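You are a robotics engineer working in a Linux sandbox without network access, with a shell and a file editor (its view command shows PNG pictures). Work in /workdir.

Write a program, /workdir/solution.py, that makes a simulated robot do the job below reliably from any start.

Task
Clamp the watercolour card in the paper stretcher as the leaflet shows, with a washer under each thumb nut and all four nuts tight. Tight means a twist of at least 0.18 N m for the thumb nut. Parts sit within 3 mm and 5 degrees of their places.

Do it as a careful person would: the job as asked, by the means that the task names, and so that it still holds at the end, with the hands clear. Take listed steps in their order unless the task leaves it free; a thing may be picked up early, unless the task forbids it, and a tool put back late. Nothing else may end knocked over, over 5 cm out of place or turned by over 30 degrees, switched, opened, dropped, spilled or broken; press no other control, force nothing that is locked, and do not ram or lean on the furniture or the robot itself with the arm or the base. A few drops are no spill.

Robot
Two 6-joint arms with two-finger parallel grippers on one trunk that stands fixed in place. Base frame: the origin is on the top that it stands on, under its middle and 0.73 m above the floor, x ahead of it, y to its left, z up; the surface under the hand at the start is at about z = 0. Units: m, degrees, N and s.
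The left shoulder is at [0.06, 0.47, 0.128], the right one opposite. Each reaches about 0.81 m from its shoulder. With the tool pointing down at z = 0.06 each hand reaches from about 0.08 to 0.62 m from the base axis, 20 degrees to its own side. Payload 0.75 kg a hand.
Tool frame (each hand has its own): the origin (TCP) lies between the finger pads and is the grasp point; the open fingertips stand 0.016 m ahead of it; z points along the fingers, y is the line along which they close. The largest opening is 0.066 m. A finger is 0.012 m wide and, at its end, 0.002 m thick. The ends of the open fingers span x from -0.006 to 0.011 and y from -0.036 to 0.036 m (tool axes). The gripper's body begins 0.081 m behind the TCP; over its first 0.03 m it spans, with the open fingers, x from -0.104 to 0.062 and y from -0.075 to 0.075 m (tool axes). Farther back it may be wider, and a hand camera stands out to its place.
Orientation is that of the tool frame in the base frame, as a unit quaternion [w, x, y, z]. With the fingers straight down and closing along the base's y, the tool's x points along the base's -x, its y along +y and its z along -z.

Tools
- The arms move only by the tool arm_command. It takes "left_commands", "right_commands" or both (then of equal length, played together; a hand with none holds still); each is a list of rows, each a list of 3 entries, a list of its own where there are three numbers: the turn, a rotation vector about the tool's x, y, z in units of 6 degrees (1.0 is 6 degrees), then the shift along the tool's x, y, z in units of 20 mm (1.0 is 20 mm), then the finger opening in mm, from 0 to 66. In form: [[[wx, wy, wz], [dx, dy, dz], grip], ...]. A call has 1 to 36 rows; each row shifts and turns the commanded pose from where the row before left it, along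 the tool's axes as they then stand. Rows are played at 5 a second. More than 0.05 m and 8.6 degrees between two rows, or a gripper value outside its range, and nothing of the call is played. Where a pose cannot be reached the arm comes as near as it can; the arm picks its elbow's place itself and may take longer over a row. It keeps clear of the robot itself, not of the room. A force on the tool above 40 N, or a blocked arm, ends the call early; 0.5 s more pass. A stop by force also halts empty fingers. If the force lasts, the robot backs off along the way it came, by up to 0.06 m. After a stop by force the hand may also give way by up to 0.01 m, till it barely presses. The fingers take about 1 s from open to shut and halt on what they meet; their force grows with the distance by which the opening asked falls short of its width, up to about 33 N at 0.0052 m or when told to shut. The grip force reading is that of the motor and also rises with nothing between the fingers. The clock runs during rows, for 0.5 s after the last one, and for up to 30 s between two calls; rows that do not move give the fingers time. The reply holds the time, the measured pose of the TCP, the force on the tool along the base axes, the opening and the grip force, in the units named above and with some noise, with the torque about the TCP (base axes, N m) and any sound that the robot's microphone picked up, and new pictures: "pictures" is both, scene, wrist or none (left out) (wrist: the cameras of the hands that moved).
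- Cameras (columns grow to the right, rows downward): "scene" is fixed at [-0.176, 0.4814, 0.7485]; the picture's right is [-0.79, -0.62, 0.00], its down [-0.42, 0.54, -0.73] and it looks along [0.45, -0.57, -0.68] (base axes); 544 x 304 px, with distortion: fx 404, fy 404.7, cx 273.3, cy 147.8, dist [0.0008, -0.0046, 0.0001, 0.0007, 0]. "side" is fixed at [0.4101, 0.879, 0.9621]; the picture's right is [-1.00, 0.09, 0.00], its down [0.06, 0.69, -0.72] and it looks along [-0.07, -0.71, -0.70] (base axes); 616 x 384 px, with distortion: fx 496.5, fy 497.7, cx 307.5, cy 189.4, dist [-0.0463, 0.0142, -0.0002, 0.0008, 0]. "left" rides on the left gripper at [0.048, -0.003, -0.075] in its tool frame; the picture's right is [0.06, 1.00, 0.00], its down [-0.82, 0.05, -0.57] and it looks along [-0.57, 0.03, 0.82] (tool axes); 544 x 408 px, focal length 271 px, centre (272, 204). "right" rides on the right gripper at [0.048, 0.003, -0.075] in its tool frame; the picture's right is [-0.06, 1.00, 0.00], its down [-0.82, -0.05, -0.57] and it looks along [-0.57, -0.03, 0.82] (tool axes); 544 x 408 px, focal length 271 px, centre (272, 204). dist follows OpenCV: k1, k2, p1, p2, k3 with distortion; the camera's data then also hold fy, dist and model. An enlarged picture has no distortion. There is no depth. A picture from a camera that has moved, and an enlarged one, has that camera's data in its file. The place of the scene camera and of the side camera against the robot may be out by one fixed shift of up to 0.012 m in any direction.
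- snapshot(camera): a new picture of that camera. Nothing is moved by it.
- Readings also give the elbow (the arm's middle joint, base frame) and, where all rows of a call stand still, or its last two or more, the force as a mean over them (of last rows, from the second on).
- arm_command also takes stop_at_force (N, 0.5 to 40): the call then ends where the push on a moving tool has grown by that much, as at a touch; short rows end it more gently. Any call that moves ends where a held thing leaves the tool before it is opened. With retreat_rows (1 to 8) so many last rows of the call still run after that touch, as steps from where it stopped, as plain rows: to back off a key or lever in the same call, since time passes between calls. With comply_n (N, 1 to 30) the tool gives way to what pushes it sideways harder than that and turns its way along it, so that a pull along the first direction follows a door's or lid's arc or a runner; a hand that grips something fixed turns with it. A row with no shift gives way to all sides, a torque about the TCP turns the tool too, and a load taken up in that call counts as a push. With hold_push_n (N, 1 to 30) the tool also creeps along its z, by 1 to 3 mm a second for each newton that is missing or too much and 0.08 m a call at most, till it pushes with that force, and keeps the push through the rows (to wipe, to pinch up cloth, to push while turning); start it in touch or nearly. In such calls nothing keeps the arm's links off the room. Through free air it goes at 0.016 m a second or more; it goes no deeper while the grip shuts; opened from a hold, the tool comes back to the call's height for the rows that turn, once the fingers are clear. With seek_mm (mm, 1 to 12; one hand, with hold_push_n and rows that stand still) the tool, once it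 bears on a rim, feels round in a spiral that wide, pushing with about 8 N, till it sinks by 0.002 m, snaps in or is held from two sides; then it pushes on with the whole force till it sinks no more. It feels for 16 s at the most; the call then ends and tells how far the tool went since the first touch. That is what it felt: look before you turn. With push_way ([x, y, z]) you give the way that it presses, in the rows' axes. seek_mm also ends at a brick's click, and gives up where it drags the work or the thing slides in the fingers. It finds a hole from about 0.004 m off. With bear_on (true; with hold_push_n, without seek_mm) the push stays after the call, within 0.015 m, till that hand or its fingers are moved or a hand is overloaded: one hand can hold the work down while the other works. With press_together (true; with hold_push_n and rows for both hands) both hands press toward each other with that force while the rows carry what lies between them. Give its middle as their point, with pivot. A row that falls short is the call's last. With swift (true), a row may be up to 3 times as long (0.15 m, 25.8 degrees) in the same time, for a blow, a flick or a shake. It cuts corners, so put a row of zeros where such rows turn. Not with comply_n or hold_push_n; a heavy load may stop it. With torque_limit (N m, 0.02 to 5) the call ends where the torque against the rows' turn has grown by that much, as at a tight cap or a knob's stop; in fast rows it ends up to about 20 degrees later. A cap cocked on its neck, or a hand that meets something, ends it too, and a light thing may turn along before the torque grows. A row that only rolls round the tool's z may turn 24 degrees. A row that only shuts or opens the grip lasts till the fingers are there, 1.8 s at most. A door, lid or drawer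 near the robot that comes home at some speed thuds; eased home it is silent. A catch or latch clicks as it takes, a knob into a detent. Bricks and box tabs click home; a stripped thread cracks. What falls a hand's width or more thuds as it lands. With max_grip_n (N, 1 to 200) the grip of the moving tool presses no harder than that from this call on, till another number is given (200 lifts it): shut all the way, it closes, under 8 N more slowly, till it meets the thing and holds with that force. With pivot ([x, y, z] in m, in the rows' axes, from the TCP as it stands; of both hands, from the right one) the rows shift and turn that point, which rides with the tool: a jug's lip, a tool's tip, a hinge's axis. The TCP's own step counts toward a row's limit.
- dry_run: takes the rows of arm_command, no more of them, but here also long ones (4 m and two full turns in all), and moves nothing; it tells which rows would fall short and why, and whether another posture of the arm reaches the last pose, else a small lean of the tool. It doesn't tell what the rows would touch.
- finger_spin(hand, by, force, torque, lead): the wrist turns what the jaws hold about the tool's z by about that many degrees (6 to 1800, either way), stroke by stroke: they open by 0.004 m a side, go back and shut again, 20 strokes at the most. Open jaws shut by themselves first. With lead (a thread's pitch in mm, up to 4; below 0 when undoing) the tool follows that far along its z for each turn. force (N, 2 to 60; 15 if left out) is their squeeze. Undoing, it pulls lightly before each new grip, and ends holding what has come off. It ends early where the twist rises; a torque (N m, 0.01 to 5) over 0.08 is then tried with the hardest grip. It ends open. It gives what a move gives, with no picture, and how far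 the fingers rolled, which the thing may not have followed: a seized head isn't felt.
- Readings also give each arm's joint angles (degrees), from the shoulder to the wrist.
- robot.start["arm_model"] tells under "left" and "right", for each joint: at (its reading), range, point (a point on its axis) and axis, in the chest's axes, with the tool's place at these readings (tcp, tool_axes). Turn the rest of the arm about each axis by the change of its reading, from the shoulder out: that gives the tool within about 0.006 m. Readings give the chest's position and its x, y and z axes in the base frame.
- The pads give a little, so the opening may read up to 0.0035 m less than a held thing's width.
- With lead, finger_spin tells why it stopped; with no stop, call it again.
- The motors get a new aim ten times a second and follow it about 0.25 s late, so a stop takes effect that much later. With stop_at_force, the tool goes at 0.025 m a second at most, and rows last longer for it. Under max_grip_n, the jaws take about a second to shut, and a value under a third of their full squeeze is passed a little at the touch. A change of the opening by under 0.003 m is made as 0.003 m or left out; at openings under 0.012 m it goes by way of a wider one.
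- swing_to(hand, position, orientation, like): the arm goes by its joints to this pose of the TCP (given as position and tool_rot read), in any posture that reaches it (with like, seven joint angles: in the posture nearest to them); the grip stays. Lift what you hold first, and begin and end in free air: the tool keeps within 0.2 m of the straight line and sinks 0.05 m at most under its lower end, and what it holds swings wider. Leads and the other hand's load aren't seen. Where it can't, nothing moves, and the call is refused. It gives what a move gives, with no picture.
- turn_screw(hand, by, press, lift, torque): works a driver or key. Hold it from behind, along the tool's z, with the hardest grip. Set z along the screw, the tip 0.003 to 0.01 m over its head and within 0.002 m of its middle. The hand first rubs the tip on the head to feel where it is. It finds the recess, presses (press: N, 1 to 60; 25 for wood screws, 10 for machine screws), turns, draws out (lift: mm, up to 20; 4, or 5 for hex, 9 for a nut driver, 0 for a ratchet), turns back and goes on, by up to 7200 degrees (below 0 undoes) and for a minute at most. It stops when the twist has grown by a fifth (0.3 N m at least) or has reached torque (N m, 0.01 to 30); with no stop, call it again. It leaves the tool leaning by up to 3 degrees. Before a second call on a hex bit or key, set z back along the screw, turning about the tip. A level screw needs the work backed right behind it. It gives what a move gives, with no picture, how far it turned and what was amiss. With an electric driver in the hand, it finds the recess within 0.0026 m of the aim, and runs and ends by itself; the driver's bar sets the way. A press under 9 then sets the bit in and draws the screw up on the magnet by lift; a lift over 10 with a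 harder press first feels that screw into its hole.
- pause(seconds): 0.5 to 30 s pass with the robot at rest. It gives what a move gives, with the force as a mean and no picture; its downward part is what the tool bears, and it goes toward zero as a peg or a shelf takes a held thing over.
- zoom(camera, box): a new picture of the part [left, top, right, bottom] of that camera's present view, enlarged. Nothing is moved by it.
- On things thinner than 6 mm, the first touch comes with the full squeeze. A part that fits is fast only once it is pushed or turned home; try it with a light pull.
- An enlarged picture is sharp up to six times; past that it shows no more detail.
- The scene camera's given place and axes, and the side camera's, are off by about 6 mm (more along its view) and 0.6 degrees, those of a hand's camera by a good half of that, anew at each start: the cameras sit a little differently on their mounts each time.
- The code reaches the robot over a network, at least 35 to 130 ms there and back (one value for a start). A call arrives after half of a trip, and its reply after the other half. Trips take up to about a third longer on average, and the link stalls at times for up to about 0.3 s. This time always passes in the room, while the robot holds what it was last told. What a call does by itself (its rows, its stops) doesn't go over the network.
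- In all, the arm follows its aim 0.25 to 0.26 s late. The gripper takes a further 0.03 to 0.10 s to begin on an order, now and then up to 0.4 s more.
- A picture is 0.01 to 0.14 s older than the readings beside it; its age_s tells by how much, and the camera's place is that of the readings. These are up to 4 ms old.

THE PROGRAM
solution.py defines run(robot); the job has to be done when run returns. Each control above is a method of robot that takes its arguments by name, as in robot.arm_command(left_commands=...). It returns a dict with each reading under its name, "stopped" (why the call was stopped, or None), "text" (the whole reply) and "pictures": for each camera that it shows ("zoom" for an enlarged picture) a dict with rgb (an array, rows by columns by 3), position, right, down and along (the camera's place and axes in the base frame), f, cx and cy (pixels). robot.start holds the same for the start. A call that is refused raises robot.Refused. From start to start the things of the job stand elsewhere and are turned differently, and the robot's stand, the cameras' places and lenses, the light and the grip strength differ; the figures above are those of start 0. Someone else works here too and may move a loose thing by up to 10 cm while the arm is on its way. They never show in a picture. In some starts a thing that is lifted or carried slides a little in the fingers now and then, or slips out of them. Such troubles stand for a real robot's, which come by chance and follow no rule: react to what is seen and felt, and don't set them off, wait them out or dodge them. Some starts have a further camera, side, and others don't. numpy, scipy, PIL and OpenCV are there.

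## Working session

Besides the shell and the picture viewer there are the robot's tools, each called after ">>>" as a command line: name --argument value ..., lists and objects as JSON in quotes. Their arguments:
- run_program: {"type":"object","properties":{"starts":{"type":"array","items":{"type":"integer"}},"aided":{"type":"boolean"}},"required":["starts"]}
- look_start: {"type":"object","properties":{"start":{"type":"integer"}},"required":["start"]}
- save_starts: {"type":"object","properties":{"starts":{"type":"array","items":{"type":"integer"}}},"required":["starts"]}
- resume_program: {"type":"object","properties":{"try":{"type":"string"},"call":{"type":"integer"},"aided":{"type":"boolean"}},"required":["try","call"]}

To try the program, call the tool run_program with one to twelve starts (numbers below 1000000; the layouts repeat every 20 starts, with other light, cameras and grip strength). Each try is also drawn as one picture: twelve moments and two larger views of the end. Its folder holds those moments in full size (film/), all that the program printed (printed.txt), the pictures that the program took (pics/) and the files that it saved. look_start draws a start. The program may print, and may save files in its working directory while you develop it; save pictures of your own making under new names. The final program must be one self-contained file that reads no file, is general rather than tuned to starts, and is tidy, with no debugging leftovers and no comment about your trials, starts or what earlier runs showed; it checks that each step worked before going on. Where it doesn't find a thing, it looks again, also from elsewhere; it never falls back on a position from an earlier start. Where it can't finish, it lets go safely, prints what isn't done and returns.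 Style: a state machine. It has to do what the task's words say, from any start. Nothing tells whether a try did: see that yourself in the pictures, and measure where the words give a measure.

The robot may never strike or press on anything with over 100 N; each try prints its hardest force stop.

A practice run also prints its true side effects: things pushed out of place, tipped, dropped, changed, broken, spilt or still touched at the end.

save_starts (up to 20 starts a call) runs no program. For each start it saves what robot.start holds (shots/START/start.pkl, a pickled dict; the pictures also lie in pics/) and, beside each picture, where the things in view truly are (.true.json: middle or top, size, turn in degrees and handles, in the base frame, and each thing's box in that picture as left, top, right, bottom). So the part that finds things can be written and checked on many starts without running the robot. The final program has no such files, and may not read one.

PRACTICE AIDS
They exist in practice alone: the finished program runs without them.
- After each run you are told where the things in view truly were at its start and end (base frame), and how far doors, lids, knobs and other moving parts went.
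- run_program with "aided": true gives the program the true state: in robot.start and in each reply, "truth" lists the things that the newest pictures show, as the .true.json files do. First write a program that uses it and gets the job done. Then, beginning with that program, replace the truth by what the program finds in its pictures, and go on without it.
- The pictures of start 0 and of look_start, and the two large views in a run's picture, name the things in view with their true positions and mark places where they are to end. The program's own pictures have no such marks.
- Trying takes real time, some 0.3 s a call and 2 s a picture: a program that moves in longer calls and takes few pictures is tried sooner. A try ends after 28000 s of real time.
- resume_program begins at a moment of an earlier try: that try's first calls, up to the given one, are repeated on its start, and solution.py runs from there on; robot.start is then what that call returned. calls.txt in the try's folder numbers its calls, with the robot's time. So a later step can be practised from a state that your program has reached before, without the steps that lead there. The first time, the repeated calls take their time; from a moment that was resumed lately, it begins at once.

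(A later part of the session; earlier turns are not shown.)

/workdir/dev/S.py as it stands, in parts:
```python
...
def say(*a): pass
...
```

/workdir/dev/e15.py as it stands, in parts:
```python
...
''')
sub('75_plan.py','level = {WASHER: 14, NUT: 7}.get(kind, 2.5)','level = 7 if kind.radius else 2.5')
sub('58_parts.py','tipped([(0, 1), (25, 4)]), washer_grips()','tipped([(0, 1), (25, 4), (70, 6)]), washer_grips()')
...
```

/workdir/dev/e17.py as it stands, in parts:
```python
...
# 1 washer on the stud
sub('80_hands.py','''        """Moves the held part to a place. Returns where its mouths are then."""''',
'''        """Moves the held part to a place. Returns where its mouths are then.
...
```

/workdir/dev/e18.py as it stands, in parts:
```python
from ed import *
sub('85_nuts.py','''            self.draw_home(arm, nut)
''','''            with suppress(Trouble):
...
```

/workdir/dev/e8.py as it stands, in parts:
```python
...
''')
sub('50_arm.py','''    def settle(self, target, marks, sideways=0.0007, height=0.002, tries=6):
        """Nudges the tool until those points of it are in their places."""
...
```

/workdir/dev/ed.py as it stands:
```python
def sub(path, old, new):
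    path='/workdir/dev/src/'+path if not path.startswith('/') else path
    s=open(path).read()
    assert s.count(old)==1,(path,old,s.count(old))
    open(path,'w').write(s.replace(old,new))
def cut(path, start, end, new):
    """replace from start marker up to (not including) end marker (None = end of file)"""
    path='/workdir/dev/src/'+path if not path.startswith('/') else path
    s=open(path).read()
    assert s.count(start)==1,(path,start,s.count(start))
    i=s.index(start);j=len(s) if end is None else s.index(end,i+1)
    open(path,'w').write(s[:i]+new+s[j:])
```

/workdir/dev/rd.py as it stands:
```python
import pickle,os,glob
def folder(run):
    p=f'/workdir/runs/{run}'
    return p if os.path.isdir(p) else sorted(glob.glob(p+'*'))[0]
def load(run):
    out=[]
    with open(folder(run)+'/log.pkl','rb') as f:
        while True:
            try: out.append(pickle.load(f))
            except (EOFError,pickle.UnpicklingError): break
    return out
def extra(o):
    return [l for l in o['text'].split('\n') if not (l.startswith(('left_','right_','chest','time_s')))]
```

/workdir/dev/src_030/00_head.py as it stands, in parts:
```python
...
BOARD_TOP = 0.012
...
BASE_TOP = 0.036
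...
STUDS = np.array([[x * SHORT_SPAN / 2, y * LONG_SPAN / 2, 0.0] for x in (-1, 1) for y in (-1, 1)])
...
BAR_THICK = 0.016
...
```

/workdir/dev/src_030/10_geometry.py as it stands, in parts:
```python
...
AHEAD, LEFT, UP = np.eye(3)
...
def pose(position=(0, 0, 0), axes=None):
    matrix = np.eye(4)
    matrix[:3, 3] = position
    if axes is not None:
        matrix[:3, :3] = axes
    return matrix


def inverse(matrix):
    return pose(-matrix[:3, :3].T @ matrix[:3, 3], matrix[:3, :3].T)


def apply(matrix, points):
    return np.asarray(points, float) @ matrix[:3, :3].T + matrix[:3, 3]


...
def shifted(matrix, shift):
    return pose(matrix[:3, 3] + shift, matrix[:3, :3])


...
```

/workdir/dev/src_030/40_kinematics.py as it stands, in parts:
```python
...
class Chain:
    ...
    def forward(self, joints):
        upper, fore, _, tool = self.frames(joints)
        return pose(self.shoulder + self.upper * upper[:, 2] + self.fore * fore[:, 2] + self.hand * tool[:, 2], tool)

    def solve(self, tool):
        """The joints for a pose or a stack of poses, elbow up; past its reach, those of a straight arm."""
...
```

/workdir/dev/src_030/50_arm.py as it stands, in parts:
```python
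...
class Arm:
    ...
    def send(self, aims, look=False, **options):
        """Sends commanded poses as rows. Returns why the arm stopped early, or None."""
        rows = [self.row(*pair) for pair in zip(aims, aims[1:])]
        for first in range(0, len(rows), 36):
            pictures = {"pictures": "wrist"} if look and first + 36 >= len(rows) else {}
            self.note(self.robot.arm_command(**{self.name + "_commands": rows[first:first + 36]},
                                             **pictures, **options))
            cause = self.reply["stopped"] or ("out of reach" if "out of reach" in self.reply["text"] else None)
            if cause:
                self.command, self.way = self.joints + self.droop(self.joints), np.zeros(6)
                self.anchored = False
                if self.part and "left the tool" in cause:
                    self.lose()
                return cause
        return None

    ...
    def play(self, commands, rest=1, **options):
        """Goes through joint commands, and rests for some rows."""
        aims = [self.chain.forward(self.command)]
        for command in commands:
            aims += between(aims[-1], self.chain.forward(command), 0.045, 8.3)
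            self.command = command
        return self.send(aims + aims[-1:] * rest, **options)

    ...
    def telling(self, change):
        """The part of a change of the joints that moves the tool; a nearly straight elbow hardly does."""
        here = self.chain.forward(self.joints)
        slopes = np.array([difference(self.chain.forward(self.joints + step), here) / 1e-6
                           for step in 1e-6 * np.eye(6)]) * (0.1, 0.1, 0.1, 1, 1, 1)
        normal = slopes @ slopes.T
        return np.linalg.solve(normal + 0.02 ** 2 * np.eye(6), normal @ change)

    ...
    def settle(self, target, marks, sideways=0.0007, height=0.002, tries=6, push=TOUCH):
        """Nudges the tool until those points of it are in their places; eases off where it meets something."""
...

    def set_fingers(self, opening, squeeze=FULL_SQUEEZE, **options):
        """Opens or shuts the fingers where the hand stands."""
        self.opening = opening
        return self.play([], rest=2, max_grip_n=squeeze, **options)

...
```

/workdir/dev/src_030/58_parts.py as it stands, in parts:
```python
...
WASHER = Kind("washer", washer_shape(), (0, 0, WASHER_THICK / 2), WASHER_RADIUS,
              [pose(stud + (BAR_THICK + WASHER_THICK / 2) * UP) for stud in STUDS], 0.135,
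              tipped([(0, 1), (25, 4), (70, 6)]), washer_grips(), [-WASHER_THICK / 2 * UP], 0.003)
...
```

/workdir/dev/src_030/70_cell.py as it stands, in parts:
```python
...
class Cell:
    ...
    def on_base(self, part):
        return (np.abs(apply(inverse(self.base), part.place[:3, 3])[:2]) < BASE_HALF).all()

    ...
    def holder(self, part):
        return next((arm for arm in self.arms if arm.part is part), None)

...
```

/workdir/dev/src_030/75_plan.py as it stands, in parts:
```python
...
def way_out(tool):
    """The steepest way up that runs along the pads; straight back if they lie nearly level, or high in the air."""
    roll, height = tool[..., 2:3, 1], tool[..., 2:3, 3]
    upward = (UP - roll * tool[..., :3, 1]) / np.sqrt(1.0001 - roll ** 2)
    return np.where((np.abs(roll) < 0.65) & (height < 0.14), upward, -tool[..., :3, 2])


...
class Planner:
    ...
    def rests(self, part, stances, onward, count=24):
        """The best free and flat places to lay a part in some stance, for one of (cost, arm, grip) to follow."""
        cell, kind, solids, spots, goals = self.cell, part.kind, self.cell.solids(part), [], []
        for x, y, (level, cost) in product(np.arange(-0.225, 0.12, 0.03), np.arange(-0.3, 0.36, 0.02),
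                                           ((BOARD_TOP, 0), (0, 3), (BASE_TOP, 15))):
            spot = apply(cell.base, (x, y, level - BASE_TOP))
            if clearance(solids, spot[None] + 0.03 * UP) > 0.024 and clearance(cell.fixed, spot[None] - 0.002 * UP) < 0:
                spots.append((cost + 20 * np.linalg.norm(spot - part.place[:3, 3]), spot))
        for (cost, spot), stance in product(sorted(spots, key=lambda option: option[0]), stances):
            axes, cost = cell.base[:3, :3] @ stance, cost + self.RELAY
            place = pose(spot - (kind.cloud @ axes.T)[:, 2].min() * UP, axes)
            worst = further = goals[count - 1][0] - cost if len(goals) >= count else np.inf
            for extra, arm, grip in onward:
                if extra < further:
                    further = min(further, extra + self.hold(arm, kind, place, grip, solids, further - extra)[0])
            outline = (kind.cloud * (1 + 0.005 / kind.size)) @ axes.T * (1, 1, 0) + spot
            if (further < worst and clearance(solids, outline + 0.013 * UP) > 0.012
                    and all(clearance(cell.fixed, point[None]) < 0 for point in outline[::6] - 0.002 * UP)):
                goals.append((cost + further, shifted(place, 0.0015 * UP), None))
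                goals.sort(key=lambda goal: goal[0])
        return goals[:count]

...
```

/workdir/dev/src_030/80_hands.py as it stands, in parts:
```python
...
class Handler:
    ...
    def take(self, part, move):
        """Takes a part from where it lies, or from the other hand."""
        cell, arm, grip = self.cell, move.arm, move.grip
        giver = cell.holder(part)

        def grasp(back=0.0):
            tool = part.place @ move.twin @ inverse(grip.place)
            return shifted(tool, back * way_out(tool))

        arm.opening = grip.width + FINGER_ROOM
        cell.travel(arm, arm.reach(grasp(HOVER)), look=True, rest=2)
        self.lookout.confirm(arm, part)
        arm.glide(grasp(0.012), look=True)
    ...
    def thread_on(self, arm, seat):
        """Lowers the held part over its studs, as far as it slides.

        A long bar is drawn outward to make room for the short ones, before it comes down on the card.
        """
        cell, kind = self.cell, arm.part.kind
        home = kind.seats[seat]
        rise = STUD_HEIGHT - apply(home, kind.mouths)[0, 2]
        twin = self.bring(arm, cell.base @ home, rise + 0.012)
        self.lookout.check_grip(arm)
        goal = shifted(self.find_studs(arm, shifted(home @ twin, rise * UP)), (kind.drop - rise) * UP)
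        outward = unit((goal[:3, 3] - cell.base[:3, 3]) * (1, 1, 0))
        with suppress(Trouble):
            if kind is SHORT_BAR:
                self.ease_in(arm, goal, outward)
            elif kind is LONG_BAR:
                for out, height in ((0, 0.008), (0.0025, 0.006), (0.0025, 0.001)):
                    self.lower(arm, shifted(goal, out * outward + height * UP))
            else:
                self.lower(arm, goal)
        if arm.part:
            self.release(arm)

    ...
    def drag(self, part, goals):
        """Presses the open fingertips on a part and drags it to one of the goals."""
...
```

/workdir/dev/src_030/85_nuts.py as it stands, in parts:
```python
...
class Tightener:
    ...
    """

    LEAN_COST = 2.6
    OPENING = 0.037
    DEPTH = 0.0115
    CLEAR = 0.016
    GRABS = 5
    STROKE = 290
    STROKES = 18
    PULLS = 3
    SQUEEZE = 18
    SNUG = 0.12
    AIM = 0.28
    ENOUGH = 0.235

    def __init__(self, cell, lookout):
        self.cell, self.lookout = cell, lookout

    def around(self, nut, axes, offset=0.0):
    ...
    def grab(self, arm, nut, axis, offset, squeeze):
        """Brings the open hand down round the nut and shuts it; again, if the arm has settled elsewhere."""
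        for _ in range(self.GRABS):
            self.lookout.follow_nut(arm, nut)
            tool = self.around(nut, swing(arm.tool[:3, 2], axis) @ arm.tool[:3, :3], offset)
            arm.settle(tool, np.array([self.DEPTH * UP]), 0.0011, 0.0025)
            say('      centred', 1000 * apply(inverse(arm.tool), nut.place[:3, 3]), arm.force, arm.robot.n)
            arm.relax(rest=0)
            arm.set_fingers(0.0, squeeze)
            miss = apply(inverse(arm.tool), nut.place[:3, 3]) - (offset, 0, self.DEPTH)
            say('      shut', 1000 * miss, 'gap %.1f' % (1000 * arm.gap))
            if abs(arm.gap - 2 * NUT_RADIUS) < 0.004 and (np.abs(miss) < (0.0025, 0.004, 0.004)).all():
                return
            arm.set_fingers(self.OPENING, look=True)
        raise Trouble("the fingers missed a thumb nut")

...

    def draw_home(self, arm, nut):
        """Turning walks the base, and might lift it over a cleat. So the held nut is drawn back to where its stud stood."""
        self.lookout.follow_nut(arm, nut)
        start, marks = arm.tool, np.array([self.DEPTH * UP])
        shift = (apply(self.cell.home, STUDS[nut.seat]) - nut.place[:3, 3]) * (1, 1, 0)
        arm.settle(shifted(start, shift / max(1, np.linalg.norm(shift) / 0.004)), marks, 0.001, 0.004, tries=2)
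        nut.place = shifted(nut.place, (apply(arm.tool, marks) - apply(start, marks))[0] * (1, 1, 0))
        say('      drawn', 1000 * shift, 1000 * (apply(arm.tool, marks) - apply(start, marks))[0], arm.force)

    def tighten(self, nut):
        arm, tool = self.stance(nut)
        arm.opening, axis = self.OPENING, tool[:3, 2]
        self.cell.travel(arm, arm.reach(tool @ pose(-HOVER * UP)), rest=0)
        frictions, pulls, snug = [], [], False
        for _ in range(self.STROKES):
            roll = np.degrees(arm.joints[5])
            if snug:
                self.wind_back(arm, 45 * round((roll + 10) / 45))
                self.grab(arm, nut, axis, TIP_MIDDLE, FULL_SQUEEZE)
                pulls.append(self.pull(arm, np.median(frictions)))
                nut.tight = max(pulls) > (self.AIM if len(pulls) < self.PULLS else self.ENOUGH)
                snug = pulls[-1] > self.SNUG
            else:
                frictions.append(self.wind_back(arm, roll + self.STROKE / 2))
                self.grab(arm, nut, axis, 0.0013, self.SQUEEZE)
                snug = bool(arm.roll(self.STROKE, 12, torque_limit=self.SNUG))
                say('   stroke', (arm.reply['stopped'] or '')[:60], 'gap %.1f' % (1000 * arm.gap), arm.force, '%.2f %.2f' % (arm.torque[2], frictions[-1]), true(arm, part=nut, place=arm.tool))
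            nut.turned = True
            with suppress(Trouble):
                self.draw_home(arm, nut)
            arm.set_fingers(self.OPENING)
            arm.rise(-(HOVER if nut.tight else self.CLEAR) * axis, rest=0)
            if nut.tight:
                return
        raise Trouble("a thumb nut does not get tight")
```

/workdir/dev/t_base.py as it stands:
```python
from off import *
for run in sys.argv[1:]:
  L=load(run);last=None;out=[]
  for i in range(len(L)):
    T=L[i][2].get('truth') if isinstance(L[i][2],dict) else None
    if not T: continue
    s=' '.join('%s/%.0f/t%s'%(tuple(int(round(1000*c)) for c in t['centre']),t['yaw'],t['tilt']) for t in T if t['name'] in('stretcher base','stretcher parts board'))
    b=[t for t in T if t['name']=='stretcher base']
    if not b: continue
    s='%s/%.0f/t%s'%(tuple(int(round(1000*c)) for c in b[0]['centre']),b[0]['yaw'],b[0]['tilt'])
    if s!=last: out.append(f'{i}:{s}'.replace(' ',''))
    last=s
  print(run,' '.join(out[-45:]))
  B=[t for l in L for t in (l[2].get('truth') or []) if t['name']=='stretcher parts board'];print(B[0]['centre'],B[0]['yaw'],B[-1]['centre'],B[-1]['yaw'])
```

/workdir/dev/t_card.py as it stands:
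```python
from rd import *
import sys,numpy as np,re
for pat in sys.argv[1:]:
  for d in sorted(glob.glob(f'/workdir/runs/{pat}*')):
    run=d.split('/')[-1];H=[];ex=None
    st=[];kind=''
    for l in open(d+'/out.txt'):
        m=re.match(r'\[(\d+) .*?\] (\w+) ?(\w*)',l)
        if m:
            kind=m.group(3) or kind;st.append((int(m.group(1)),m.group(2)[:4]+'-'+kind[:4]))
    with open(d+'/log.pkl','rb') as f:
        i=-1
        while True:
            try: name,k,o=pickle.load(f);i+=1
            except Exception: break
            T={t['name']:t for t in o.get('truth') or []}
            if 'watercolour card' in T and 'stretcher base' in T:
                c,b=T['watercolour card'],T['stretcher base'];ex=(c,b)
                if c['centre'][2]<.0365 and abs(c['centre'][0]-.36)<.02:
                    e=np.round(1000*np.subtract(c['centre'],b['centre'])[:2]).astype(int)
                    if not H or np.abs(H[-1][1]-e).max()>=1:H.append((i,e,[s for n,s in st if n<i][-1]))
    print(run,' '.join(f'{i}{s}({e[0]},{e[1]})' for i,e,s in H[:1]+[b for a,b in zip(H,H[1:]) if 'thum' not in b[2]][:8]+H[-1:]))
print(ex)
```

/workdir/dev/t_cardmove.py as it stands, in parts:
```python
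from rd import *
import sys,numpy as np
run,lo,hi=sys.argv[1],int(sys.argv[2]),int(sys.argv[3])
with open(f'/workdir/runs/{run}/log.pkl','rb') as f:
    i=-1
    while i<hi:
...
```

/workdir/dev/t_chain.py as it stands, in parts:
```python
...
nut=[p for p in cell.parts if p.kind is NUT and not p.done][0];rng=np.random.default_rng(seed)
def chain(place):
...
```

```bash
cd /workdir/dev; sed -e "s/H\[:1\]+\[b for a,b in zip(H,H\[1:\]) if 'thum' not in b\[2\]\]\[:8\]+H\[-1:\]/[h for h in H if 'card' not in h[2]][:40]/; /^print(ex)/d" t_card.py > t_card2.py; python3 t_card2.py 030_start135 030_start134 | sed 's/TIGH-thum/T/g' | cut -c1-900; echo; python3 t_card2.py 030_start101 030_start113 030_start122 030_start130 030_start138 030_start129 028_start| sed 's/TIGH-thum/T/g' | awk '{n=NF; printf "%s:",$1; for(i=2;i<=3&&i<=n;i++) printf " %s",$i; printf " ..(%d).. ",n; for(i=n-3;i<=n;i++) if(i>3) printf " %s",$i; print ""}'
```

```text
030_start135 372TAKE-wash(1,0) 382SEAT-wash(0,0) 438T(1,0) 572T(0,0) 691T(1,0) 692T(1,1) 703T(1,0) 746T(1,1) 757T(1,0) 836PUT_-thum(-3,0) 898T(-3,1) 931T(-3,0) 951T(-2,0) 957T(-3,0)
030_start134 203SEAT-shor(0,-1) 381SEAT-shor(0,0) 385SEAT-shor(-1,-1) 461SEAT-shor(-1,0) 481SEAT-wash(-3,-2) 501TAKE-wash(-3,-3) 682T(-3,-2) 692T(-3,-3) 851T(-3,-2) 852T(-3,-3) 887T(-2,-3) 889T(-3,-3) 982T(-3,-2) 986T(-3,-3) 989T(-3,-2) 994T(-3,-3) 1050T(-3,-2) 1051T(-3,-3)

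030_start101: 380TAKE-wash(1,0) 529T(0,-1) ..(17)..  694T(1,-1) 757T(1,0) 842SEAT-thum(1,-1) 1117T(1,0)
030_start113: 465T(0,1) 469T(1,1) ..(23)..  803T(0,0) 910T(0,1) 933T(0,0) 957T(0,1)
030_start122: 522T(0,1) 696T(0,0) ..(13)..  756T(1,0) 913T(0,0) 936T(0,1) 1029T(0,0)
030_start130: 189SEAT-shor(0,0) 416SEAT-thum(1,0) ..(16)..  902T(1,1) 914T(1,0) 1052T(1,1) 1067T(1,0)
030_start138: 551T(2,0) 554T(1,0) ..(27)..  925T(2,-1) 937T(2,0) 940T(1,0) 959T(2,0)
030_start129: 201SEAT-shor(1,-1) 207SEAT-shor(0,-1) ..(24)..  791T(1,-1) 800T(1,0) 812T(0,0) 814T(1,0)
028_start57: 378T(0,0) 384T(-1,0) ..(20)..  924T(0,-1) 931T(0,0) 939T(-1,-1) 990T(0,-1)
028_start61: 632T(1,2) 650T(0,2) ..(8)..  664T(1,1) 877T(1,2) 885T(1,1) 901T(1,2)
028_start64: 503T(0,-1) 595SEAT-thum(0,0) ..(11)..  659T(1,0) 717T(0,0) 919T(0,-1) 951T(0,0)
028_start65: 391SEAT-thum(0,0) 415T(0,-1) ..(16)..  873T(0,0) 882T(0,-1) 900T(0,0) 922T(0,-1)
028_start69: 430T(1,1) 462T(1,0) ..(17)..  810T(1,1) 817T(1,0) 824T(0,1) 839T(0,0)
028_start71: 119SEAT-long(-1,0) 609T(0,0) ..(7)..  618T(-1,0) 626T(0,0) 793T(-1,0) 975T(0,0)
028_start75: 251SEAT-shor(-1,0) 463T(-1,-1) ..(16)..  760T(0,-1) 973T(0,0) 974T(0,-1) 981T(-1,0)
028_start76: 552T(-1,0) 576T(0,0) ..(11)..  867T(-1,0) 874T(0,0) 884T(-1,0) 988T(0,0)
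```

```bash
cd /workdir/dev; cat src/40_kinematics.py | sed -n 1,75p; cat > t_oor.py <<'EOF'
from rd import *
import sys,numpy as np
for run in sys.argv[1:]:
  with open(f'/workdir/runs/{run}/log.pkl','rb') as f:
    i=-1;n=0
    while True:
        try: name,k,o=pickle.load(f);i+=1
        except Exception: break
        if isinstance(o,dict) and ('out of reach' in o['text'] or (o['stopped'] and 'torque' not in o['stopped'])) and n<2:
            n+=1;h='left' if 'left_commands' in k else 'right'
            print(run,i,h,len(k.get(h+'_commands',[])),o[h+'_position'],o[h+'_joint angles'],o[h+'_force'],'\n   ',[l[:420] for l in o['text'].split('\n') if 'reach' in l or 'stopped' in l])
EOF
python3 t_oor.py 030_start129 030_start101; sed -n 108,116p ../runs/030_start101/out.txt | cut -c1-200;  sed -n 676,704p ../runs/030_start101/out.txt | cut -c1-200
```

```text
# ---------------------------------------------------------------- kinematics and calibration

class Chain:
    """Closed-form kinematics of a waist, two links and a spherical wrist, without any errors."""

    def __init__(self, model, chest):
        points = np.array(model["point"], float)
        self.shoulder = points[1] + chest
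        self.upper = np.linalg.norm(points[3] - points[1])
        self.fore = np.linalg.norm(points[5] - points[3])
        self.hand = np.linalg.norm(model["tcp"] - points[5])
        self.side = np.sign(self.shoulder[1])
        waist = sorted([-self.side * WAIST_INWARD, self.side * WAIST_OUTWARD])
        self.limits = np.radians([waist, (-60, 79), (10, 150), (-130, 130), (14, 124), (-172, 172)])
        self.wall = -np.inf

    def frames(self, joints):
        """The axes of the upper arm, the forearm, the wrist and the tool."""
        upper = turn(joints[0] * UP) @ turn(joints[1] * LEFT)
        fore = upper @ turn(joints[2] * LEFT)
        wrist = fore @ turn(joints[3] * UP) @ turn(joints[4] * LEFT)
        return upper, fore, wrist, wrist @ turn(joints[5] * UP)

    def forward(self, joints):
        upper, fore, _, tool = self.frames(joints)
        return pose(self.shoulder + self.upper * upper[:, 2] + self.fore * fore[:, 2] + self.hand * tool[:, 2], tool)

    def solve(self, tool):
        """The joints for a pose or a stack of poses, elbow up; past its reach, those of a straight arm."""
        x, y, z = (tool[..., :3, 3] - self.hand * tool[..., :3, 2] - self.shoulder).T
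        waist = np.arctan2(y, x)
        bend = np.arccos(np.clip((x * x + y * y + z * z - self.upper ** 2 - self.fore ** 2)
                                 / (2 * self.upper * self.fore), -1, 1))
        lift = np.arctan2(np.hypot(x, y), z) - np.arctan2(self.fore * np.sin(bend), self.upper + self.fore * np.cos(bend))
        x, y, z = np.moveaxis(tool[..., :3, :3].T, 1, 0)
        x, y = np.cos(waist) * x + np.sin(waist) * y, np.cos(waist) * y - np.sin(waist) * x
        x, z = np.cos(lift + bend) * x - np.sin(lift + bend) * z, np.cos(lift + bend) * z + np.sin(lift + bend) * x
        return np.array([waist, lift, bend, np.arctan2(y[2], x[2]), np.arccos(np.clip(z[2], -1, 1)),
                         np.arctan2(z[1], -z[0])]).T

    def room(self, joints):
        """How many degrees the joints stay from their nearest limit; the wall limits the elbow, too."""
        elbow = self.shoulder[1] + self.upper * np.sin(joints[..., 0]) * np.sin(joints[..., 1])
        own = np.minimum(joints - self.limits[:, 0], self.limits[:, 1] - joints).min(-1)
        return np.degrees(np.minimum(own, 3 * (elbow - self.wall - ELBOW_ROOM) / self.upper))

    def strain(self, joints):
        """How awkward a posture is: a nearly straight elbow, a joint near its limit, a twisted wrist."""
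        _, _, elbow, twist, _, roll = np.degrees(joints).T
        room = self.room(joints)
        return np.where(room < 1, np.inf, np.interp(elbow, (10, 35, 45), (34, 4, 0)) + np.interp(room, (1, 4, 10), (16, 4, 0))
                        + 0.03 * np.abs(twist) + 0.02 * np.abs(roll))

    def levers(self, joints):
        """The lever of the hand's weight about each joint."""
        upper, fore, wrist, _ = self.frames(joints)
        hand = 0.5 * self.hand * np.array([-wrist[1, 2], wrist[0, 2], 0])
        elbow = hand @ upper[:, 1] + self.fore * np.sin(joints[1] + joints[2])
        return np.array([0, elbow + self.upper * np.sin(joints[1]), elbow, hand @ fore[:, 2], hand @ wrist[:, 1], 0])


class Calibration:
    """Where hand and camera truly are, learned from sightings of the stretcher's base and of the fingers.

    The unknowns are the joints' offsets, their sag, the arm's mounting and the camera's mounting.
    """

    SIGMA = np.r_[np.radians([1.5, 1, 1, 3, 2, 3]), np.radians([0.01, 0.3, 0.3, 2, 2, 0.01]),
                  np.radians([0.4, 0.4, 3]), 0.02, 0.02, 0.004, np.radians([0.5] * 3), [0.004] * 3]

    def __init__(self, chain, lens):
        self.chain, self.lens = chain, lens
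        self.errors = np.zeros(len(self.SIGMA))
        self.covariance = np.diag(self.SIGMA ** 2)

030_start129 590 right 3 [0.2378, -0.4097, 0.0508] [-25.5, -2.9, 0.0, 149.2, 44.0, 70.6, -148.7] [1.6, 0.0, 2.9] 
    ["right hand out of reach, approached as far as the arm can: row 1 (row 1: the arm would meet the robot's body; short by 0.005 m and 0.0 degrees)"]
030_start129 900 right 3 [0.2385, -0.4102, 0.0498] [-25.5, -3.7, 0.0, 149.7, 44.2, 69.7, -147.7] [2.1, 0.4, 2.6] 
    ["right hand out of reach, approached as far as the arm can: row 1 (row 1: the arm would meet the robot's body; short by 0.003 m and 0.0 degrees)"]
030_start101 135 right 26 [0.445, -0.499, 0.098] [-17.8, 20.0, 0.0, 94.2, 26.9, 85.0, -48.2] [-3.3, 0.7, -0.3] 
    ['stopped in row 6 (right hand): the held thing left the tool; the commanded pose is now the measured one']
   at grasp [ 0.26 -0.17 -0.1  -0.57 -1.81  1.7 ] [-1.9 -4.7 14.3]
   check long bar 0.94 0.84 [-0.11 -0.21 -0.01 -0.56 -0.03  0.03]     TRUE err [1.5 0.2 0.5] dyaw -0.1 tilt 34/34 [0.422, -0.532, 0.014] #132
   shut gap 26.1
   grip long bar 0.98 0.98 0.93 [ 3.97  0.29 -0.4   0.   -0.2  -2.81] gap 26.0
   lifted TRUE err [2.5 0.7 1.1] dyaw -0.2 tilt 30/29 [0.423, -0.548, 0.033] #134
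[134 t=410 r=284 c=59] SEAT 
TROUBLE the right arm was stopped on its way
[135 t=413 r=286 c=59] RECOVER 
[137 t=415 r=286 c=59] RELOCATE 
   move left cost 20 seat 3 pitch 10 [ 1.78  0.   10.96] [441.51   4.    70.5 ]
[764 t=1645 r=1119 c=129] TAKE 
   check thumb nut 0.77 0.38 [-0.24  1.   -0.03  0.48  0.22  0.05]     TRUE err [4.8 3.1 2. ]  tilt 8/0 [0.156, 0.247, 0.008] #765
   check thumb nut 0.74 0.33 [-0.19  0.82 -0.02 -0.35  0.2  -0.32]     TRUE err [4.5 3.3 1.7]  tilt 8/0 [0.156, 0.247, 0.008] #767
   at grasp [ 0.08  0.08  0.02 -0.47 -0.26 -0.76] [-1.4 -1.1  2.5]
   check thumb nut 0.75 0.42 [-0.02  0.79  0.01 -0.51 -0.18 -0.29]     TRUE err [4.  3.1 1.4]  tilt 8/0 [0.156, 0.247, 0.008] #768
   shut gap 23.1
   grip thumb nut 0.96 0.97 0.91 [ 0.1  -8.55  0.19 -1.89  0.18  0.11] gap 23.1
   lifted TRUE err [3.6 3.7 0.2]  tilt 1/0 [0.155, 0.245, 0.039] #770
[770 t=1657 r=1125 c=129] SEAT 
TROUBLE the thumb nut cannot be put there as it is held
[770 t=1657 r=1125 c=129] RECOVER 
   grip thumb nut 0.95 0.95 0.87 [-0.02 -0.07  0.    0.04  0.03 -0.04] gap 23.1
   put down TRUE err [3.  0.6 0.7]  tilt 0/0 [0.22, 0.232, 0.02] #774
[777 t=1668 r=1131 c=130] RELOCATE 
   refound base 0.76 0.67 1039 [ 0.    0.01 -0.03  0.38 -0.46  0.01]
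[779 t=1682 r=1137 c=132] CHOOSE 
[779 t=1682 r=1137 c=132] INSPECT thumb nut [494. 271.  14.]
   inspect thumb nut [493.75 270.94  13.83] tilt 0 0.00 [0. 0.]
   inspect thumb nut [273.35 -10.86  67.06] tilt 43 0.11 [0.06 0.19]
   inspect thumb nut [291.87  40.71  20.99] tilt 0 0.00 [0. 0.]
TROUBLE a thumb nut is not where it was seen
[785 t=1721 r=1161 c=143] RECOVER 
[786 t=1727 r=1162 c=143] CHOOSE 
[786 t=1727 r=1162 c=143] SURVEY 
   candidate thumb nut 0.72 0.62 [187.07 127.01   7.85]
[795 t=1753 r=1180 c=150] CHOOSE 
[795 t=1753 r=1180 c=150] INSPECT thumb nut [187. 127.   8.]
   inspect thumb nut [185.83 128.27  11.33] tilt 86 0.72 [0.64 0.81]
```

```bash
cd /workdir; python3 - <<'EOF'
import re,numpy as np,glob
np.set_printoptions(precision=1,suppress=True,linewidth=200)
R=[]
for p in sorted(glob.glob('runs/030_start*/out.txt')):
    s=''
    for l in open(p):
        if 'stance' in l: s+=' || '+l.split()[1][0]
        if 'drawn' in l:
            v=[np.array(x.split(),float) for x in re.findall(r'\[([^\]]*)\]',l)];n=np.linalg.norm(v[0]);u=v[0]/n
            R.append((n,v[1]@u,-v[2]@u));s+=' %.0f/%.0f'%(n,v[1]@u)
    print(p[5:17],s)
R=np.array(R)
for lo,hi in((0,1),(1,2),(2,3),(3,4),(4,6),(6,30)):
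    m=(R[:,0]>=lo)&(R[:,0]<hi)
    if m.any(): print(lo,hi,m.sum(),'moved',np.percentile(R[m,1],[10,50,90]),'force',np.percentile(R[m,2],[10,50,90]))
EOF
cd dev; python3 t_base.py 030_start129 | cut -c1-1200; python3 - <<'EOF'
import pickle
d=pickle.load(open('/workdir/runs/030_start129/log.pkl','rb'))[2];print(d['arm_model']['right']['range'])
EOF
```

```text
030_start101  || l 5/0 5/-0 5/-0 5/-0 5/-0 5/0 4/0 2/0 2/0 || r 2/0 1/-0 2/0 1/0 2/0 2/-0 2/0 3/0 3/1 || r 2/-0 || r 2/0 3/0 || r 3/0 3/0 || r 3/0 3/0 3/-0 4/0 || l 1/0 2/0 4/-0 4/-0 4/0 4/-0 4/0 5/0 4/-0
030_start113  || r 3/-0 3/0 3/0 3/0 3/1 3/0 3/0 2/-0 2/-0 || l 3/-0 || l 3/-0 || l 2/0 1/-0 1/0 1/-0 2/0 1/-0 2/-0 2/-0 || l 2/-0 2/1 3/1 3/0 3/1 4/0 4/3 4/0 5/-0 5/0 || r 3/0 4/-0 4/0 5/0 5/0 5/-0 6/0 5/0 4/-0
030_start122  || l 2/0 2/0 2/0 2/0 2/0 2/0 2/0 2/0 2/-0 || l 2/0 2/0 2/0 2/0 2/-0 2/0 2/0 2/-0 3/0 || r 3/0 3/0 3/0 3/0 4/-0 5/0 5/0 5/0 4/0 || r 5/0 4/0 4/0 4/0 4/0 4/0 4/0 3/-0 || r 3/-0 || r 3/-0 3/0
030_start129  || l 2/0 2/0 3/0 3/0 3/0 3/-0 3/0 2/0 2/-0 || l 1/0 1/-0 3/0 4/1 3/0 4/1 5/1 8/1 6/2 || r 4/1 3/-0 4/0 4/0 4/1 4/1 3/0 4/0 4/0
030_start130  || l 3/0 3/3 3/0 3/-0 || l 3/-0 || l 3/-0 || l 3/-0 || l 2/-0 2/-0 || l 4/3 3/-0 4/-0 4/-0 4/4 1/-0 3/0 3/0 3/0 || r 4/2 2/-0 3/0 2/-0 3/-0 3/-0 3/0 3/0 2/-0 || r 3/0 3/0 3/0 3/0 3/0 3/0 3/-0 4/-0 4/0
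030_start134  || l 3/0 3/0 3/0 3/0 3/0 3/0 3/0 2/-0 2/0 || l 4/0 4/2 2/-0 3/-0 3/0 3/0 4/2 3/-0 3/0 || r 3/0 || r 2/0 2/-0 2/0 1/-0 1/0 1/0 2/0 2/-0 || r 2/0 2/0 2/0 2/0 2/-0 2/-0 2/0 3/0 3/0
030_start135  || l 1/0 1/0 1/0 1/0 1/0 1/-0 1/0 3/0 2/-0 || l 1/0 1/0 1/-0 2/-0 2/-0 2/1 2/0 3/0 3/-0 || r 3/0 2/-0 2/0 2/-0 2/0 2/-0 2/-0 1/0 1/0 || r 4/0 4/0 4/1 || r 3/-0 4/3 2/-0 4/1 2/0 2/-0
030_start138  || r 2/-0 3/0 3/-0 3/0 3/0 3/-0 3/-0 3/-0 3/0 || r 3/0 3/0 3/-0 3/0 3/1 3/0 3/1 4/-0 4/1 || l 2/-0 2/0 2/-0 2/0 2/-0 2/0 2/0 2/0 2/0 || l 1/0 1/1 2/-0 2/0 3/3 1/0 2/0 1/-0 1/0
0 1 10 moved [0. 0. 0.] force [-1.5  0.2  1.8]
1 2 59 moved [-0.2  0.   0.2] force [ 0.1  7.7 14.1]
2 3 103 moved [-0.2  0.1  0.3] force [-1.2  9.4 13.3]
3 4 64 moved [-0.1  0.1  0.8] force [-4.9  8.9 14. ]
4 6 45 moved [-0.1  0.1  1.4] force [-8.2  7.5 14.8]
6 30 2 moved [1.5 1.9 2.3] force [-9.3 -8.5 -7.6]
030_start129 0:(360,-108,41)/-90/t0 208:(359,-109,41)/-91/t0 468:(359,-109,41)/-90/t0 469:(359,-108,41)/-91/t0 479:(359,-107,41)/-91/t0 482:(359,-108,41)/-91/t0 490:(359,-107,41)/-91/t0 501:(360,-107,41)/-91/t0 506:(359,-107,41)/-91/t0 653:(358,-106,41)/-90/t0 664:(361,-105,41)/-90/t0 668:(361,-106,41)/-90/t0 687:(361,-105,41)/-90/t0 698:(360,-104,41)/-89/t0 699:(360,-105,41)/-89/t0 707:(361,-105,41)/-90/t0 708:(359,-103,41)/-89/t0 711:(360,-104,41)/-89/t0 728:(361,-105,41)/-90/t0 791:(360,-105,41)/-90/t0 800:(359,-106,41)/-91/t0 824:(359,-107,41)/-91/t0
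[0.36, -0.108, 0.02] -90.0 [0.36, -0.108, 0.02] -90.0
[[-175.0, 175.0], [-104.0, 70.0], [0.0, 0.0], [2.0, 178.0], [-175.0, 175.0], [-105.0, 126.0], [-175.0, 175.0]]
```

```bash
cd /workdir/dev; cat > e20.py <<'EOF'
from ed import *
# the base is held near its first place by a lean of the command during each stroke
cut('85_nuts.py','''    def draw_home(self''','''    def tighten(self''','''    def stroke(self, arm, nut):
        """Turns the held nut on. Returns whether it is snug.

        Strokes would walk the base over its cleats, so the hand bears toward where the stud stood at first.
        """
        astray = (nut.place[:3, 3] - apply(self.cell.home, STUDS[nut.seat])) * (1, 1, 0)
        arm.bear(-astray / max(1, np.linalg.norm(astray) / self.BEARING))
        return bool(arm.roll(self.STROKE, 12, torque_limit=self.SNUG))

''')
sub('85_nuts.py','''            with suppress(Trouble):
                self.draw_home(arm, nut)
''','')
sub('85_nuts.py','''snug = bool(arm.roll(self.STROKE, 12, torque_limit=self.SNUG))
                say(''','''snug = self.stroke(arm, nut)
                say(''')
sub('85_nuts.py','''    STROKES = 18
''','''    STROKES = 18
    BEARING = 0.004
''')
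sub('50_arm.py','''    def set_fingers(self''','''    def bear(self, shift):
        """Shifts the command alone, so that the arm gives way more readily in that direction."""
        command = self.chain.solve(shifted(self.chain.forward(self.command), shift))
        self.play([self.command + self.telling(command - self.command)], rest=0)

    def set_fingers(self''')
sub('85_nuts.py','''        for _ in range(self.GRABS):
''','''        marks = np.array([self.DEPTH * UP])
        for _ in range(self.GRABS):
''')
sub('85_nuts.py','''            arm.settle(tool, np.array([self.DEPTH * UP]), 0.0011, 0.0025)
''','''            _, beside, below = apply(inverse(arm.tool), nut.place[:3, 3])
            if abs(beside) > 0.0035 and below > 0.02:
                arm.settle(tool @ pose(-0.02 * UP), marks, 0.002, 0.003)
            arm.settle(tool, marks, 0.0011, 0.0025)
''')
# nothing is laid on the card
sub('75_plan.py','''((BOARD_TOP, 0), (0, 3), (BASE_TOP, 15))''','''((BOARD_TOP, 0), (0, 3))''')
sub('80_hands.py','''        """Takes a part from where it lies, or from the other hand."""
        cell, arm, grip = self.cell, move.arm, move.grip
        giver = cell.holder(part)
''','''        """Takes a part from where it lies, or from the other hand. The fingertips keep off the card, which they would drag."""
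        cell, arm, grip = self.cell, move.arm, move.grip
        giver = cell.holder(part)
        spare = 0.002 * (part.kind is WASHER and cell.on_base(part) and part.place[2, 3] < BASE_TOP + BAR_THICK / 2)
''')
sub('80_hands.py','shifted(tool, back * way_out(tool))','shifted(tool, (back + spare) * way_out(tool))')
# postures that the robot refuses
sub('40_kinematics.py','(10, 150)','(10, 147)')
sub('40_kinematics.py','''        self.wall = -np.inf
''','''        self.wall, self.refused = -np.inf, []
''')
sub('40_kinematics.py','''a joint near its limit, a twisted wrist."""
        _, _, elbow, twist, _, roll = np.degrees(joints).T
        room = self.room(joints)
''','''a joint near its limit, a twisted wrist.

        It is out of the question near a limit, or near a posture that the robot has refused.
        """
        _, _, elbow, twist, _, roll = np.degrees(joints).T
        room = self.room(joints)
        for posture in self.refused:
            room = room * (np.abs(joints - posture)[..., :5].max(-1) > np.radians(7))
''')
sub('50_arm.py','''                self.anchored = False
                if self.part''','''                self.anchored = False
                if cause == "out of reach":
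                    self.chain.refused.append(self.joints)
                if self.part''')
EOF
python3 e20.py; python3 build.py --lib; cat t_chain.py | head -40; sed -n 255,292p ../runs/030_start134/out.txt | cut -c1-170
```

```text
"""t_chain.py run ck seed count: planner chains for random nut poses"""
from off import *
run,n,seed,count=sys.argv[1],int(sys.argv[2]),int(sys.argv[3]),int(sys.argv[4])
cell=job_at(run,n);pl=Planner(cell);cell.right.chain.wall=cell.base[1,3]-WALL
nut=[p for p in cell.parts if p.kind is NUT and not p.done][0];rng=np.random.default_rng(seed)
def chain(place):
    nut.place=place;out=[];t=time.process_time()
    for k in range(6):
        m=pl.plan(nut)
        if m is None: out.append('NONE');break
        gp=m.grip.place[:3,2];out.append('%s p%.0f (%.0f,%.0f) t%.0f'%(m.arm.name[0],np.degrees(np.arctan2(gp[0],-gp[2])),*(1000*m.goal[:2,3]),angle_between(m.goal[:3,2],UP)))
        if m.seat is not None: break
        g=m.goal
        if 5<angle_between(g[:3,2],UP)<30: g=pose(g[:3,3]-0.002*UP)
        nut.place=tidied(NUT,moved(g,np.r_[0,0,rng.normal()*0.05,rng.normal(size=2)*0.002,-0.0015]))
    print('(%.0f,%.0f) t%.0f h%.0f:'%(*(1000*place[:2,3]),angle_between(place[:3,2],UP),heading(place[:3,2])),' > '.join(out),'%.0fs'%(time.process_time()-t),flush=True)
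if count==0:
    for h in range(0,360,45): chain(tidied(NUT,pose((0.2535,0.228,0.0245),about(UP,h)@about(LEFT,90))))
k=0
while k<count:
    x,y=rng.uniform((-0.23,-0.25),(0.15,0.36));tilt=rng.choice([90,90,180,0]);lvl=BOARD_TOP if x>-0.16 else 0
    if abs(x+0.16)<0.015: continue
    P=pose(apply(cell.base,(x,y,lvl-BASE_TOP+(NUT_RADIUS if tilt==90 else 0.008))),about(UP,rng.uniform(0,360))@about(LEFT,tilt))
    if clearance(cell.solids(nut),apply(P,NUT.cloud*(1.5,1.5,1))+0.008*UP)<0.001: continue
    chain(tidied(NUT,P));k+=1
   lower [ 0.2  -0.19 -0.15  0.25  0.98  4.94] [-0.8  1.2  4.7]     TRUE err [-0.6  0.8  0.6] dyaw -0.3 tilt 0/1 [0.36, 0.053, 0.067] #261
   dab 4 [-0.   -0.    0.23 -0.33 -1.37  0.  ]
   grip short bar 0.91 0.85 0.72 [-0.13 -0.11 -0.12 -0.01  0.03  0.02] gap 25.2
   lower [-0.6   0.21 -0.01  0.5  -0.47 -3.62] [ 1.5  7.6 -2.2]     TRUE err [-1.5  0.9  0.5] dyaw -0.5 tilt 1/2 [0.36, 0.05, 0.071] #262
   over [-0.32  0.02 -0.14  0.44  0.02 -1.31] [ 5.1 12.9 -1. ]
   grip short bar 0.92 0.86 0.71 [-0.1  -0.03 -0.01 -0.02  0.01  0.03] gap 25.2
   lower [-0.1  -0.08 -0.18  0.23  0.34  2.82] [ 4.1 10.3 -0.6]     TRUE err [-0.7  0.7  0.5] dyaw 0.3 tilt 0/1 [0.359, 0.051, 0.068] #266
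   grip short bar 0.92 0.87 0.71 [-0.08 -0.04 -0.02 -0.01  0.01  0.02] gap 25.2
   lower [ 0.15 -0.13  0.17  0.06 -1.42  2.77] [ -4.  -11.2  -1.7]     TRUE err [-1.4 -0.  -0.1] dyaw 0.2 tilt 0/1 [0.36, 0.053, 0.084] #267
   measured 0.90 0.63 2 [ 2.16  3.75 -1.86  0.24  3.89  4.96]     TRUE err [-0.9  4.5  5.5] dyaw -1.6 tilt 4/1 [0.36, 0.052, 0.084] #271
   base 0.69 0.54 468 [-0.   -0.   -0.    0.44 -0.03  0.11]
   grip short bar 0.42 0.13 0.10 [-1.27 -0.2   1.45 -1.88  1.26  2.34] gap 25.2
TROUBLE the short bar is not where it should be in the fingers
[273 t=615 r=423 c=53] RECOVER 
[279 t=622 r=427 c=54] RELOCATE 
   refound base 0.72 0.64 839 [-0.01 -0.   -0.36 -0.53  0.25  0.04]
[283 t=640 r=434 c=55] CHOOSE 
[283 t=640 r=435 c=55] INSPECT short bar [358.  55. 118.]
   inspect short bar [356.46  52.82  93.12] tilt 37 0.41 [0.31 0.51]
   inspect short bar [369.13  51.91  56.46] tilt 8 0.82 [0.79 0.84]
[287 t=658 r=443 c=58] PLAN 
   move left cost 5 seat 0 pitch 0 [ 3.   0.  13.5] [358.85  53.59  44.29]
[287 t=658 r=443 c=58] TAKE 
   check short bar 0.86 0.08 [ 0.03 -0.27  0.22 -0.06  0.14  0.41]     TRUE err [ 9.4  0.1 -0.1] dyaw 0.1 tilt 8/8 [0.36, 0.053, 0.057] #288
TROUBLE the short bar has been moved
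[288 t=662 r=444 c=58] RECOVER 
[289 t=664 r=444 c=58] CHOOSE 
[289 t=664 r=444 c=58] INSPECT short bar [369.  52.  56.]
   inspect short bar [366.55  52.04  56.82] tilt 8 0.77 [0.74 0.82]
[291 t=672 r=448 c=59] PLAN 
   move left cost 8 seat 0 pitch 0 [ 3.   0.  13.5] [358.85  53.59  44.29]
[291 t=672 r=448 c=59] TAKE 
   check short bar 0.91 0.09 [ 0.03  0.15  0.06 -0.   -0.42  0.59]     TRUE err [ 6.9 -0.3  0.4] dyaw 0.0 tilt 9/8 [0.36, 0.053, 0.057] #292
TROUBLE the short bar has been moved
[292 t=676 r=450 c=59] RECOVER 
[293 t=678 r=450 c=59] CHOOSE 
[293 t=678 r=450 c=59] INSPECT short bar [367.  52.  57.]
   inspect short bar [360.2   52.57  58.15] tilt 8 0.93 [0.95 0.95]
```

```bash
cd /workdir/dev; python3 t_cardmove.py 030_start134 267 280 | cut -c1-150; sed -n 215,254p ../runs/030_start134/out.txt | cut -c1-165
```

```text
267 arm_c r n=4 turn=0 g=0 pos=[337.7  44.   94.3] F=[-4.0, -11.2, -1.7] Tz=-0.02 gap=25.2  | card [359, -59, 35] -90 t0 | base [359, -58, 41] -90 t0
268 arm_c r n=2 turn=1 g=0 pos=[337.9  43.9  94.5] F=[0.8, 6.0, -0.1] Tz=0.01 gap=25.2  | card [359, -59, 35] -90 t0 | base [359, -58, 41] -90 t0
269 arm_c l n=15 turn=-58 g=66 pos=[397.8 126.2 157.5] F=[-7.1, 3.7, -0.6] Tz=-0.09 gap=66.1  | card [359, -59, 35] -90 t0 | base [359, -58, 41] -90 t
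270 arm_c l n=28 turn=196 g=66 pos=[407.3  93.6 175.8] F=[-8.9, 6.4, -2.6] Tz=0.12 gap=66.1  | card [359, -59, 35] -90 t0 | base [359, -58, 41] -90 t0
271 arm_c r n=1 turn=0 g=0 pos=[338.1  43.7  94.7] F=[0.7, 3.3, -1.3] Tz=0.03 gap=25.2  | card [359, -59, 35] -90 t0 | base [359, -58, 41] -90 t0
272 arm_c l n=36 turn=-113 g=66 pos=[333.3 377.5 403.9] F=[5.3, -1.2, 5.9] Tz=-0.07 gap=66.1  | card [359, -59, 35] -90 t0 | base [359, -58, 41] -90 t
273 arm_c l n=18 turn=-30 g=66 pos=[300.7 429.7 239.8] F=[3.6, -1.4, 2.4] Tz=0.04 gap=66.1  | card [359, -59, 35] -90 t0 | base [359, -58, 41] -90 t0
274 arm_c r n=3 turn=0 g=0 pos=[337.1  41.4 120.9] F=[0.0, -1.0, -4.5] Tz=-0.05 gap=25.2  | card [359, -59, 35] -90 t0 | base [359, -58, 41] -90 t0
275 arm_c r n=8 turn=-0 g=0 pos=[337.7  43.9 123. ] F=[2.0, 6.3, 1.4] Tz=-0.01 gap=25.2 stopped in row 1 (ri | card [359, -59, 35] -90 t0 | base [359,
276 arm_c r n=1 turn=0 g=0 pos=[337.7  43.8 122.9] F=[2.1, 7.2, 1.5] Tz=-0.04 gap=25.2  | card [359, -59, 35] -90 t0 | base [359, -58, 41] -90 t0
277 arm_c r n=2 turn=0 g=38 pos=[338.   43.4 118.3] F=[3.1, 11.0, 1.6] Tz=0.02 gap=38.0  | card [359, -59, 35] -90 t0 | base [359, -58, 41] -90 t0
278 swing r n=0 turn=0 g=0 pos=[338.1  43.2 120.1] F=[-2.3, -7.1, -2.8] Tz=0.02 gap=38.0  | card [359, -59, 35] -90 t0 | base [359, -58, 41] -90 t0
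279 arm_c r n=3 turn=0 g=38 pos=[337.9  44.3 151. ] F=[-1.1, -0.6, -3.3] Tz=-0.03 gap=38.0  | card [359, -59, 35] -90 t0 | base [359, -58, 41] -90 t0
280 arm_c r n=36 turn=164 g=38 pos=[ 317.6 -417.9  245.7] F=[4.4, 1.4, 3.2] Tz=0.07 gap=38.0  | card [359, -59, 35] -90 t0
   check short bar 0.97 0.96 [-0.06  0.   -0.04  0.02 -0.11 -0.19]     TRUE err [ 0.3 -0.5 -0.6] dyaw -0.0 tilt 0/0 [0.329, -0.497, 0.008] #216
   shut gap 25.2
   grip short bar 0.96 0.95 0.89 [ 0.06 -0.08  0.31 -0.15  0.16  0.26] gap 25.2
   lifted TRUE err [ 0.2 -0.6 -0.6] dyaw -0.0 tilt 0/0 [0.328, -0.497, 0.037] #218
[218 t=514 r=352 c=48] SEAT 
   grip short bar 0.96 0.94 0.84 [-0.03 -2.4  -0.18 -1.08 -0.08  1.86] gap 25.2
   grip short bar 0.96 0.94 0.83 [-0.12 -0.   -0.06  0.01  0.02 -0.01] gap 25.2
   lower [-0.31  0.3  -0.21  1.43 -0.36 -3.09] [ 3.8 10.6 -0.9]     TRUE err [-0.1  0.7  1. ] dyaw 0.4 tilt 0/1 [0.361, 0.054, 0.077] #220
   measured 0.91 0.58 2 [ 1.66  2.28 -1.4  -0.98  2.23  2.73]     TRUE err [-1.1  2.3  3.5] dyaw -1.3 tilt 3/1 [0.361, 0.054, 0.079] #224
   base 0.69 0.56 450 [-0.   -0.    0.37 -0.17 -0.64  0.1 ]
   grip short bar 0.91 0.84 0.56 [ 3.    2.94  0.43 -1.78  1.66  2.49] gap 25.2
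   dab 0 [0. 0. 0. 0. 0. 0.]
   grip short bar 0.92 0.88 0.68 [-0.95  0.12 -0.59 -0.04  0.14  0.06] gap 25.2
   lower [-1.03  0.13 -0.42  2.05 -2.01  1.08] [ -4.1 -12.5  -2.4]     TRUE err [-1.6  0.7  0.2] dyaw -0.1 tilt 1/5 [0.362, 0.05, 0.076] #227
   over [ 0.32 -0.12 -0.5   2.82  0.03  2.84] [-0.4 -1.5  1.5]
   grip short bar 0.92 0.86 0.76 [-1.08  0.3  -0.59  0.02  0.13 -0.03] gap 25.2
   lower [-0.96 -0.89 -0.17  2.56  0.46  4.1 ] [1.5 4.6 4. ]     TRUE err [-1.1  0.2 -0.2] dyaw 0.1 tilt 1/3 [0.362, 0.053, 0.07] #235
   dab 1 [-0.    0.   -0.04 -0.04  0.12 -0.  ]
   grip short bar 0.92 0.87 0.72 [-1.13  0.4  -0.6   0.1   0.11 -0.16] gap 25.2
   lower [-1.64 -0.15  0.07 -0.83 -0.44 -3.13] [-0.9 -1.9 -4.8]     TRUE err [-1.5  0.4  0. ] dyaw 0.3 tilt 2/4 [0.359, 0.052, 0.072] #236
   over [-0.15  0.01  0.28 -0.65  0.53 -0.24] [ 2.9  7.4 -1.2]
   grip short bar 0.92 0.88 0.72 [-0.6  -0.18 -0.37 -0.05  0.11  0.09] gap 25.2
   lower [-0.47  0.05  0.02 -0.25  0.62  1.39] [-0.8 -4.5  1.3]     TRUE err [-0.9  0.5  0.1] dyaw 0.3 tilt 0/2 [0.359, 0.053, 0.067] #244
   grip short bar 0.92 0.87 0.72 [-0.63 -0.21 -0.39 -0.04  0.12  0.08] gap 25.2
   lower [-0.47  0.07  0.   -0.13  0.76  4.31] [-2.8 -2.4  4.8]     TRUE err [-0.8  0.6 -0. ] dyaw 0.2 tilt 0/2 [0.359, 0.053, 0.067] #245
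   dab 2 [-0.    0.   -0.03  0.42 -0.56  0.  ]
   grip short bar 0.93 0.89 0.72 [-0.57 -0.23 -0.36 -0.03  0.1   0.05] gap 25.2
   lower [-0.94  0.46 -0.08 -0.16 -0.56 -3.5 ] [-0.7 -0.4 -4.2]     TRUE err [-1.4  0.6  0.7] dyaw 0.2 tilt 1/3 [0.36, 0.051, 0.071] #246
   over [-0.13 -0.01 -0.07  0.21 -0.2  -1.28] [ 2.8 10.4 -1.9]
   grip short bar 0.92 0.88 0.72 [-0.23 -1.33 -0.32 -0.08  0.01  0.14] gap 25.2
   lower [-0.22  1.33  0.12  0.56 -0.27 -0.15] [2.8 8.9 3.4]     TRUE err [-0.6  0.9  0.5] dyaw 0.4 tilt 1/3 [0.36, 0.051, 0.065] #250
   grip short bar 0.92 0.86 0.71 [-0.29 -2.29 -0.35 -0.18  0.01  0.29] gap 25.2
   lower [-0.25  1.95  0.07  0.74 -0.25  2.12] [1.5 2.7 3.7]     TRUE err [-1.5 -0.1  0.8] dyaw 0.3 tilt 2/4 [0.361, 0.052, 0.064] #251
   dab 3 [-0.    0.   -0.41  0.76  0.1   0.  ]
   grip short bar 0.92 0.88 0.72 [-0.25 -2.48 -0.35 -0.29  0.02  0.48] gap 25.2
   lower [-0.74  2.38  0.33 -0.75 -1.09 -1.8 ] [-2.1 -8.9 -3.8]     TRUE err [-0.6  0.8  0.4] dyaw 0.2 tilt 2/4 [0.359, 0.051, 0.073] #252
   over [-0.11  0.07  0.22 -0.49  0.26 -1.74] [ 2.3  8.  -1.4]
   grip short bar 0.94 0.90 0.80 [-0.28  0.01 -0.15  0.01  0.05 -0.01] gap 25.2
   lower [-0.14 -0.16 -0.27  0.02  0.19  1.75] [-1.3 -0.5  3.2]     TRUE err [-0.9  0.   0.4] dyaw -0.4 tilt 0/1 [0.36, 0.053, 0.067] #260
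   grip short bar 0.94 0.92 0.82 [-0.14 -0.   -0.09  0.04  0.04 -0.06] gap 25.2
```

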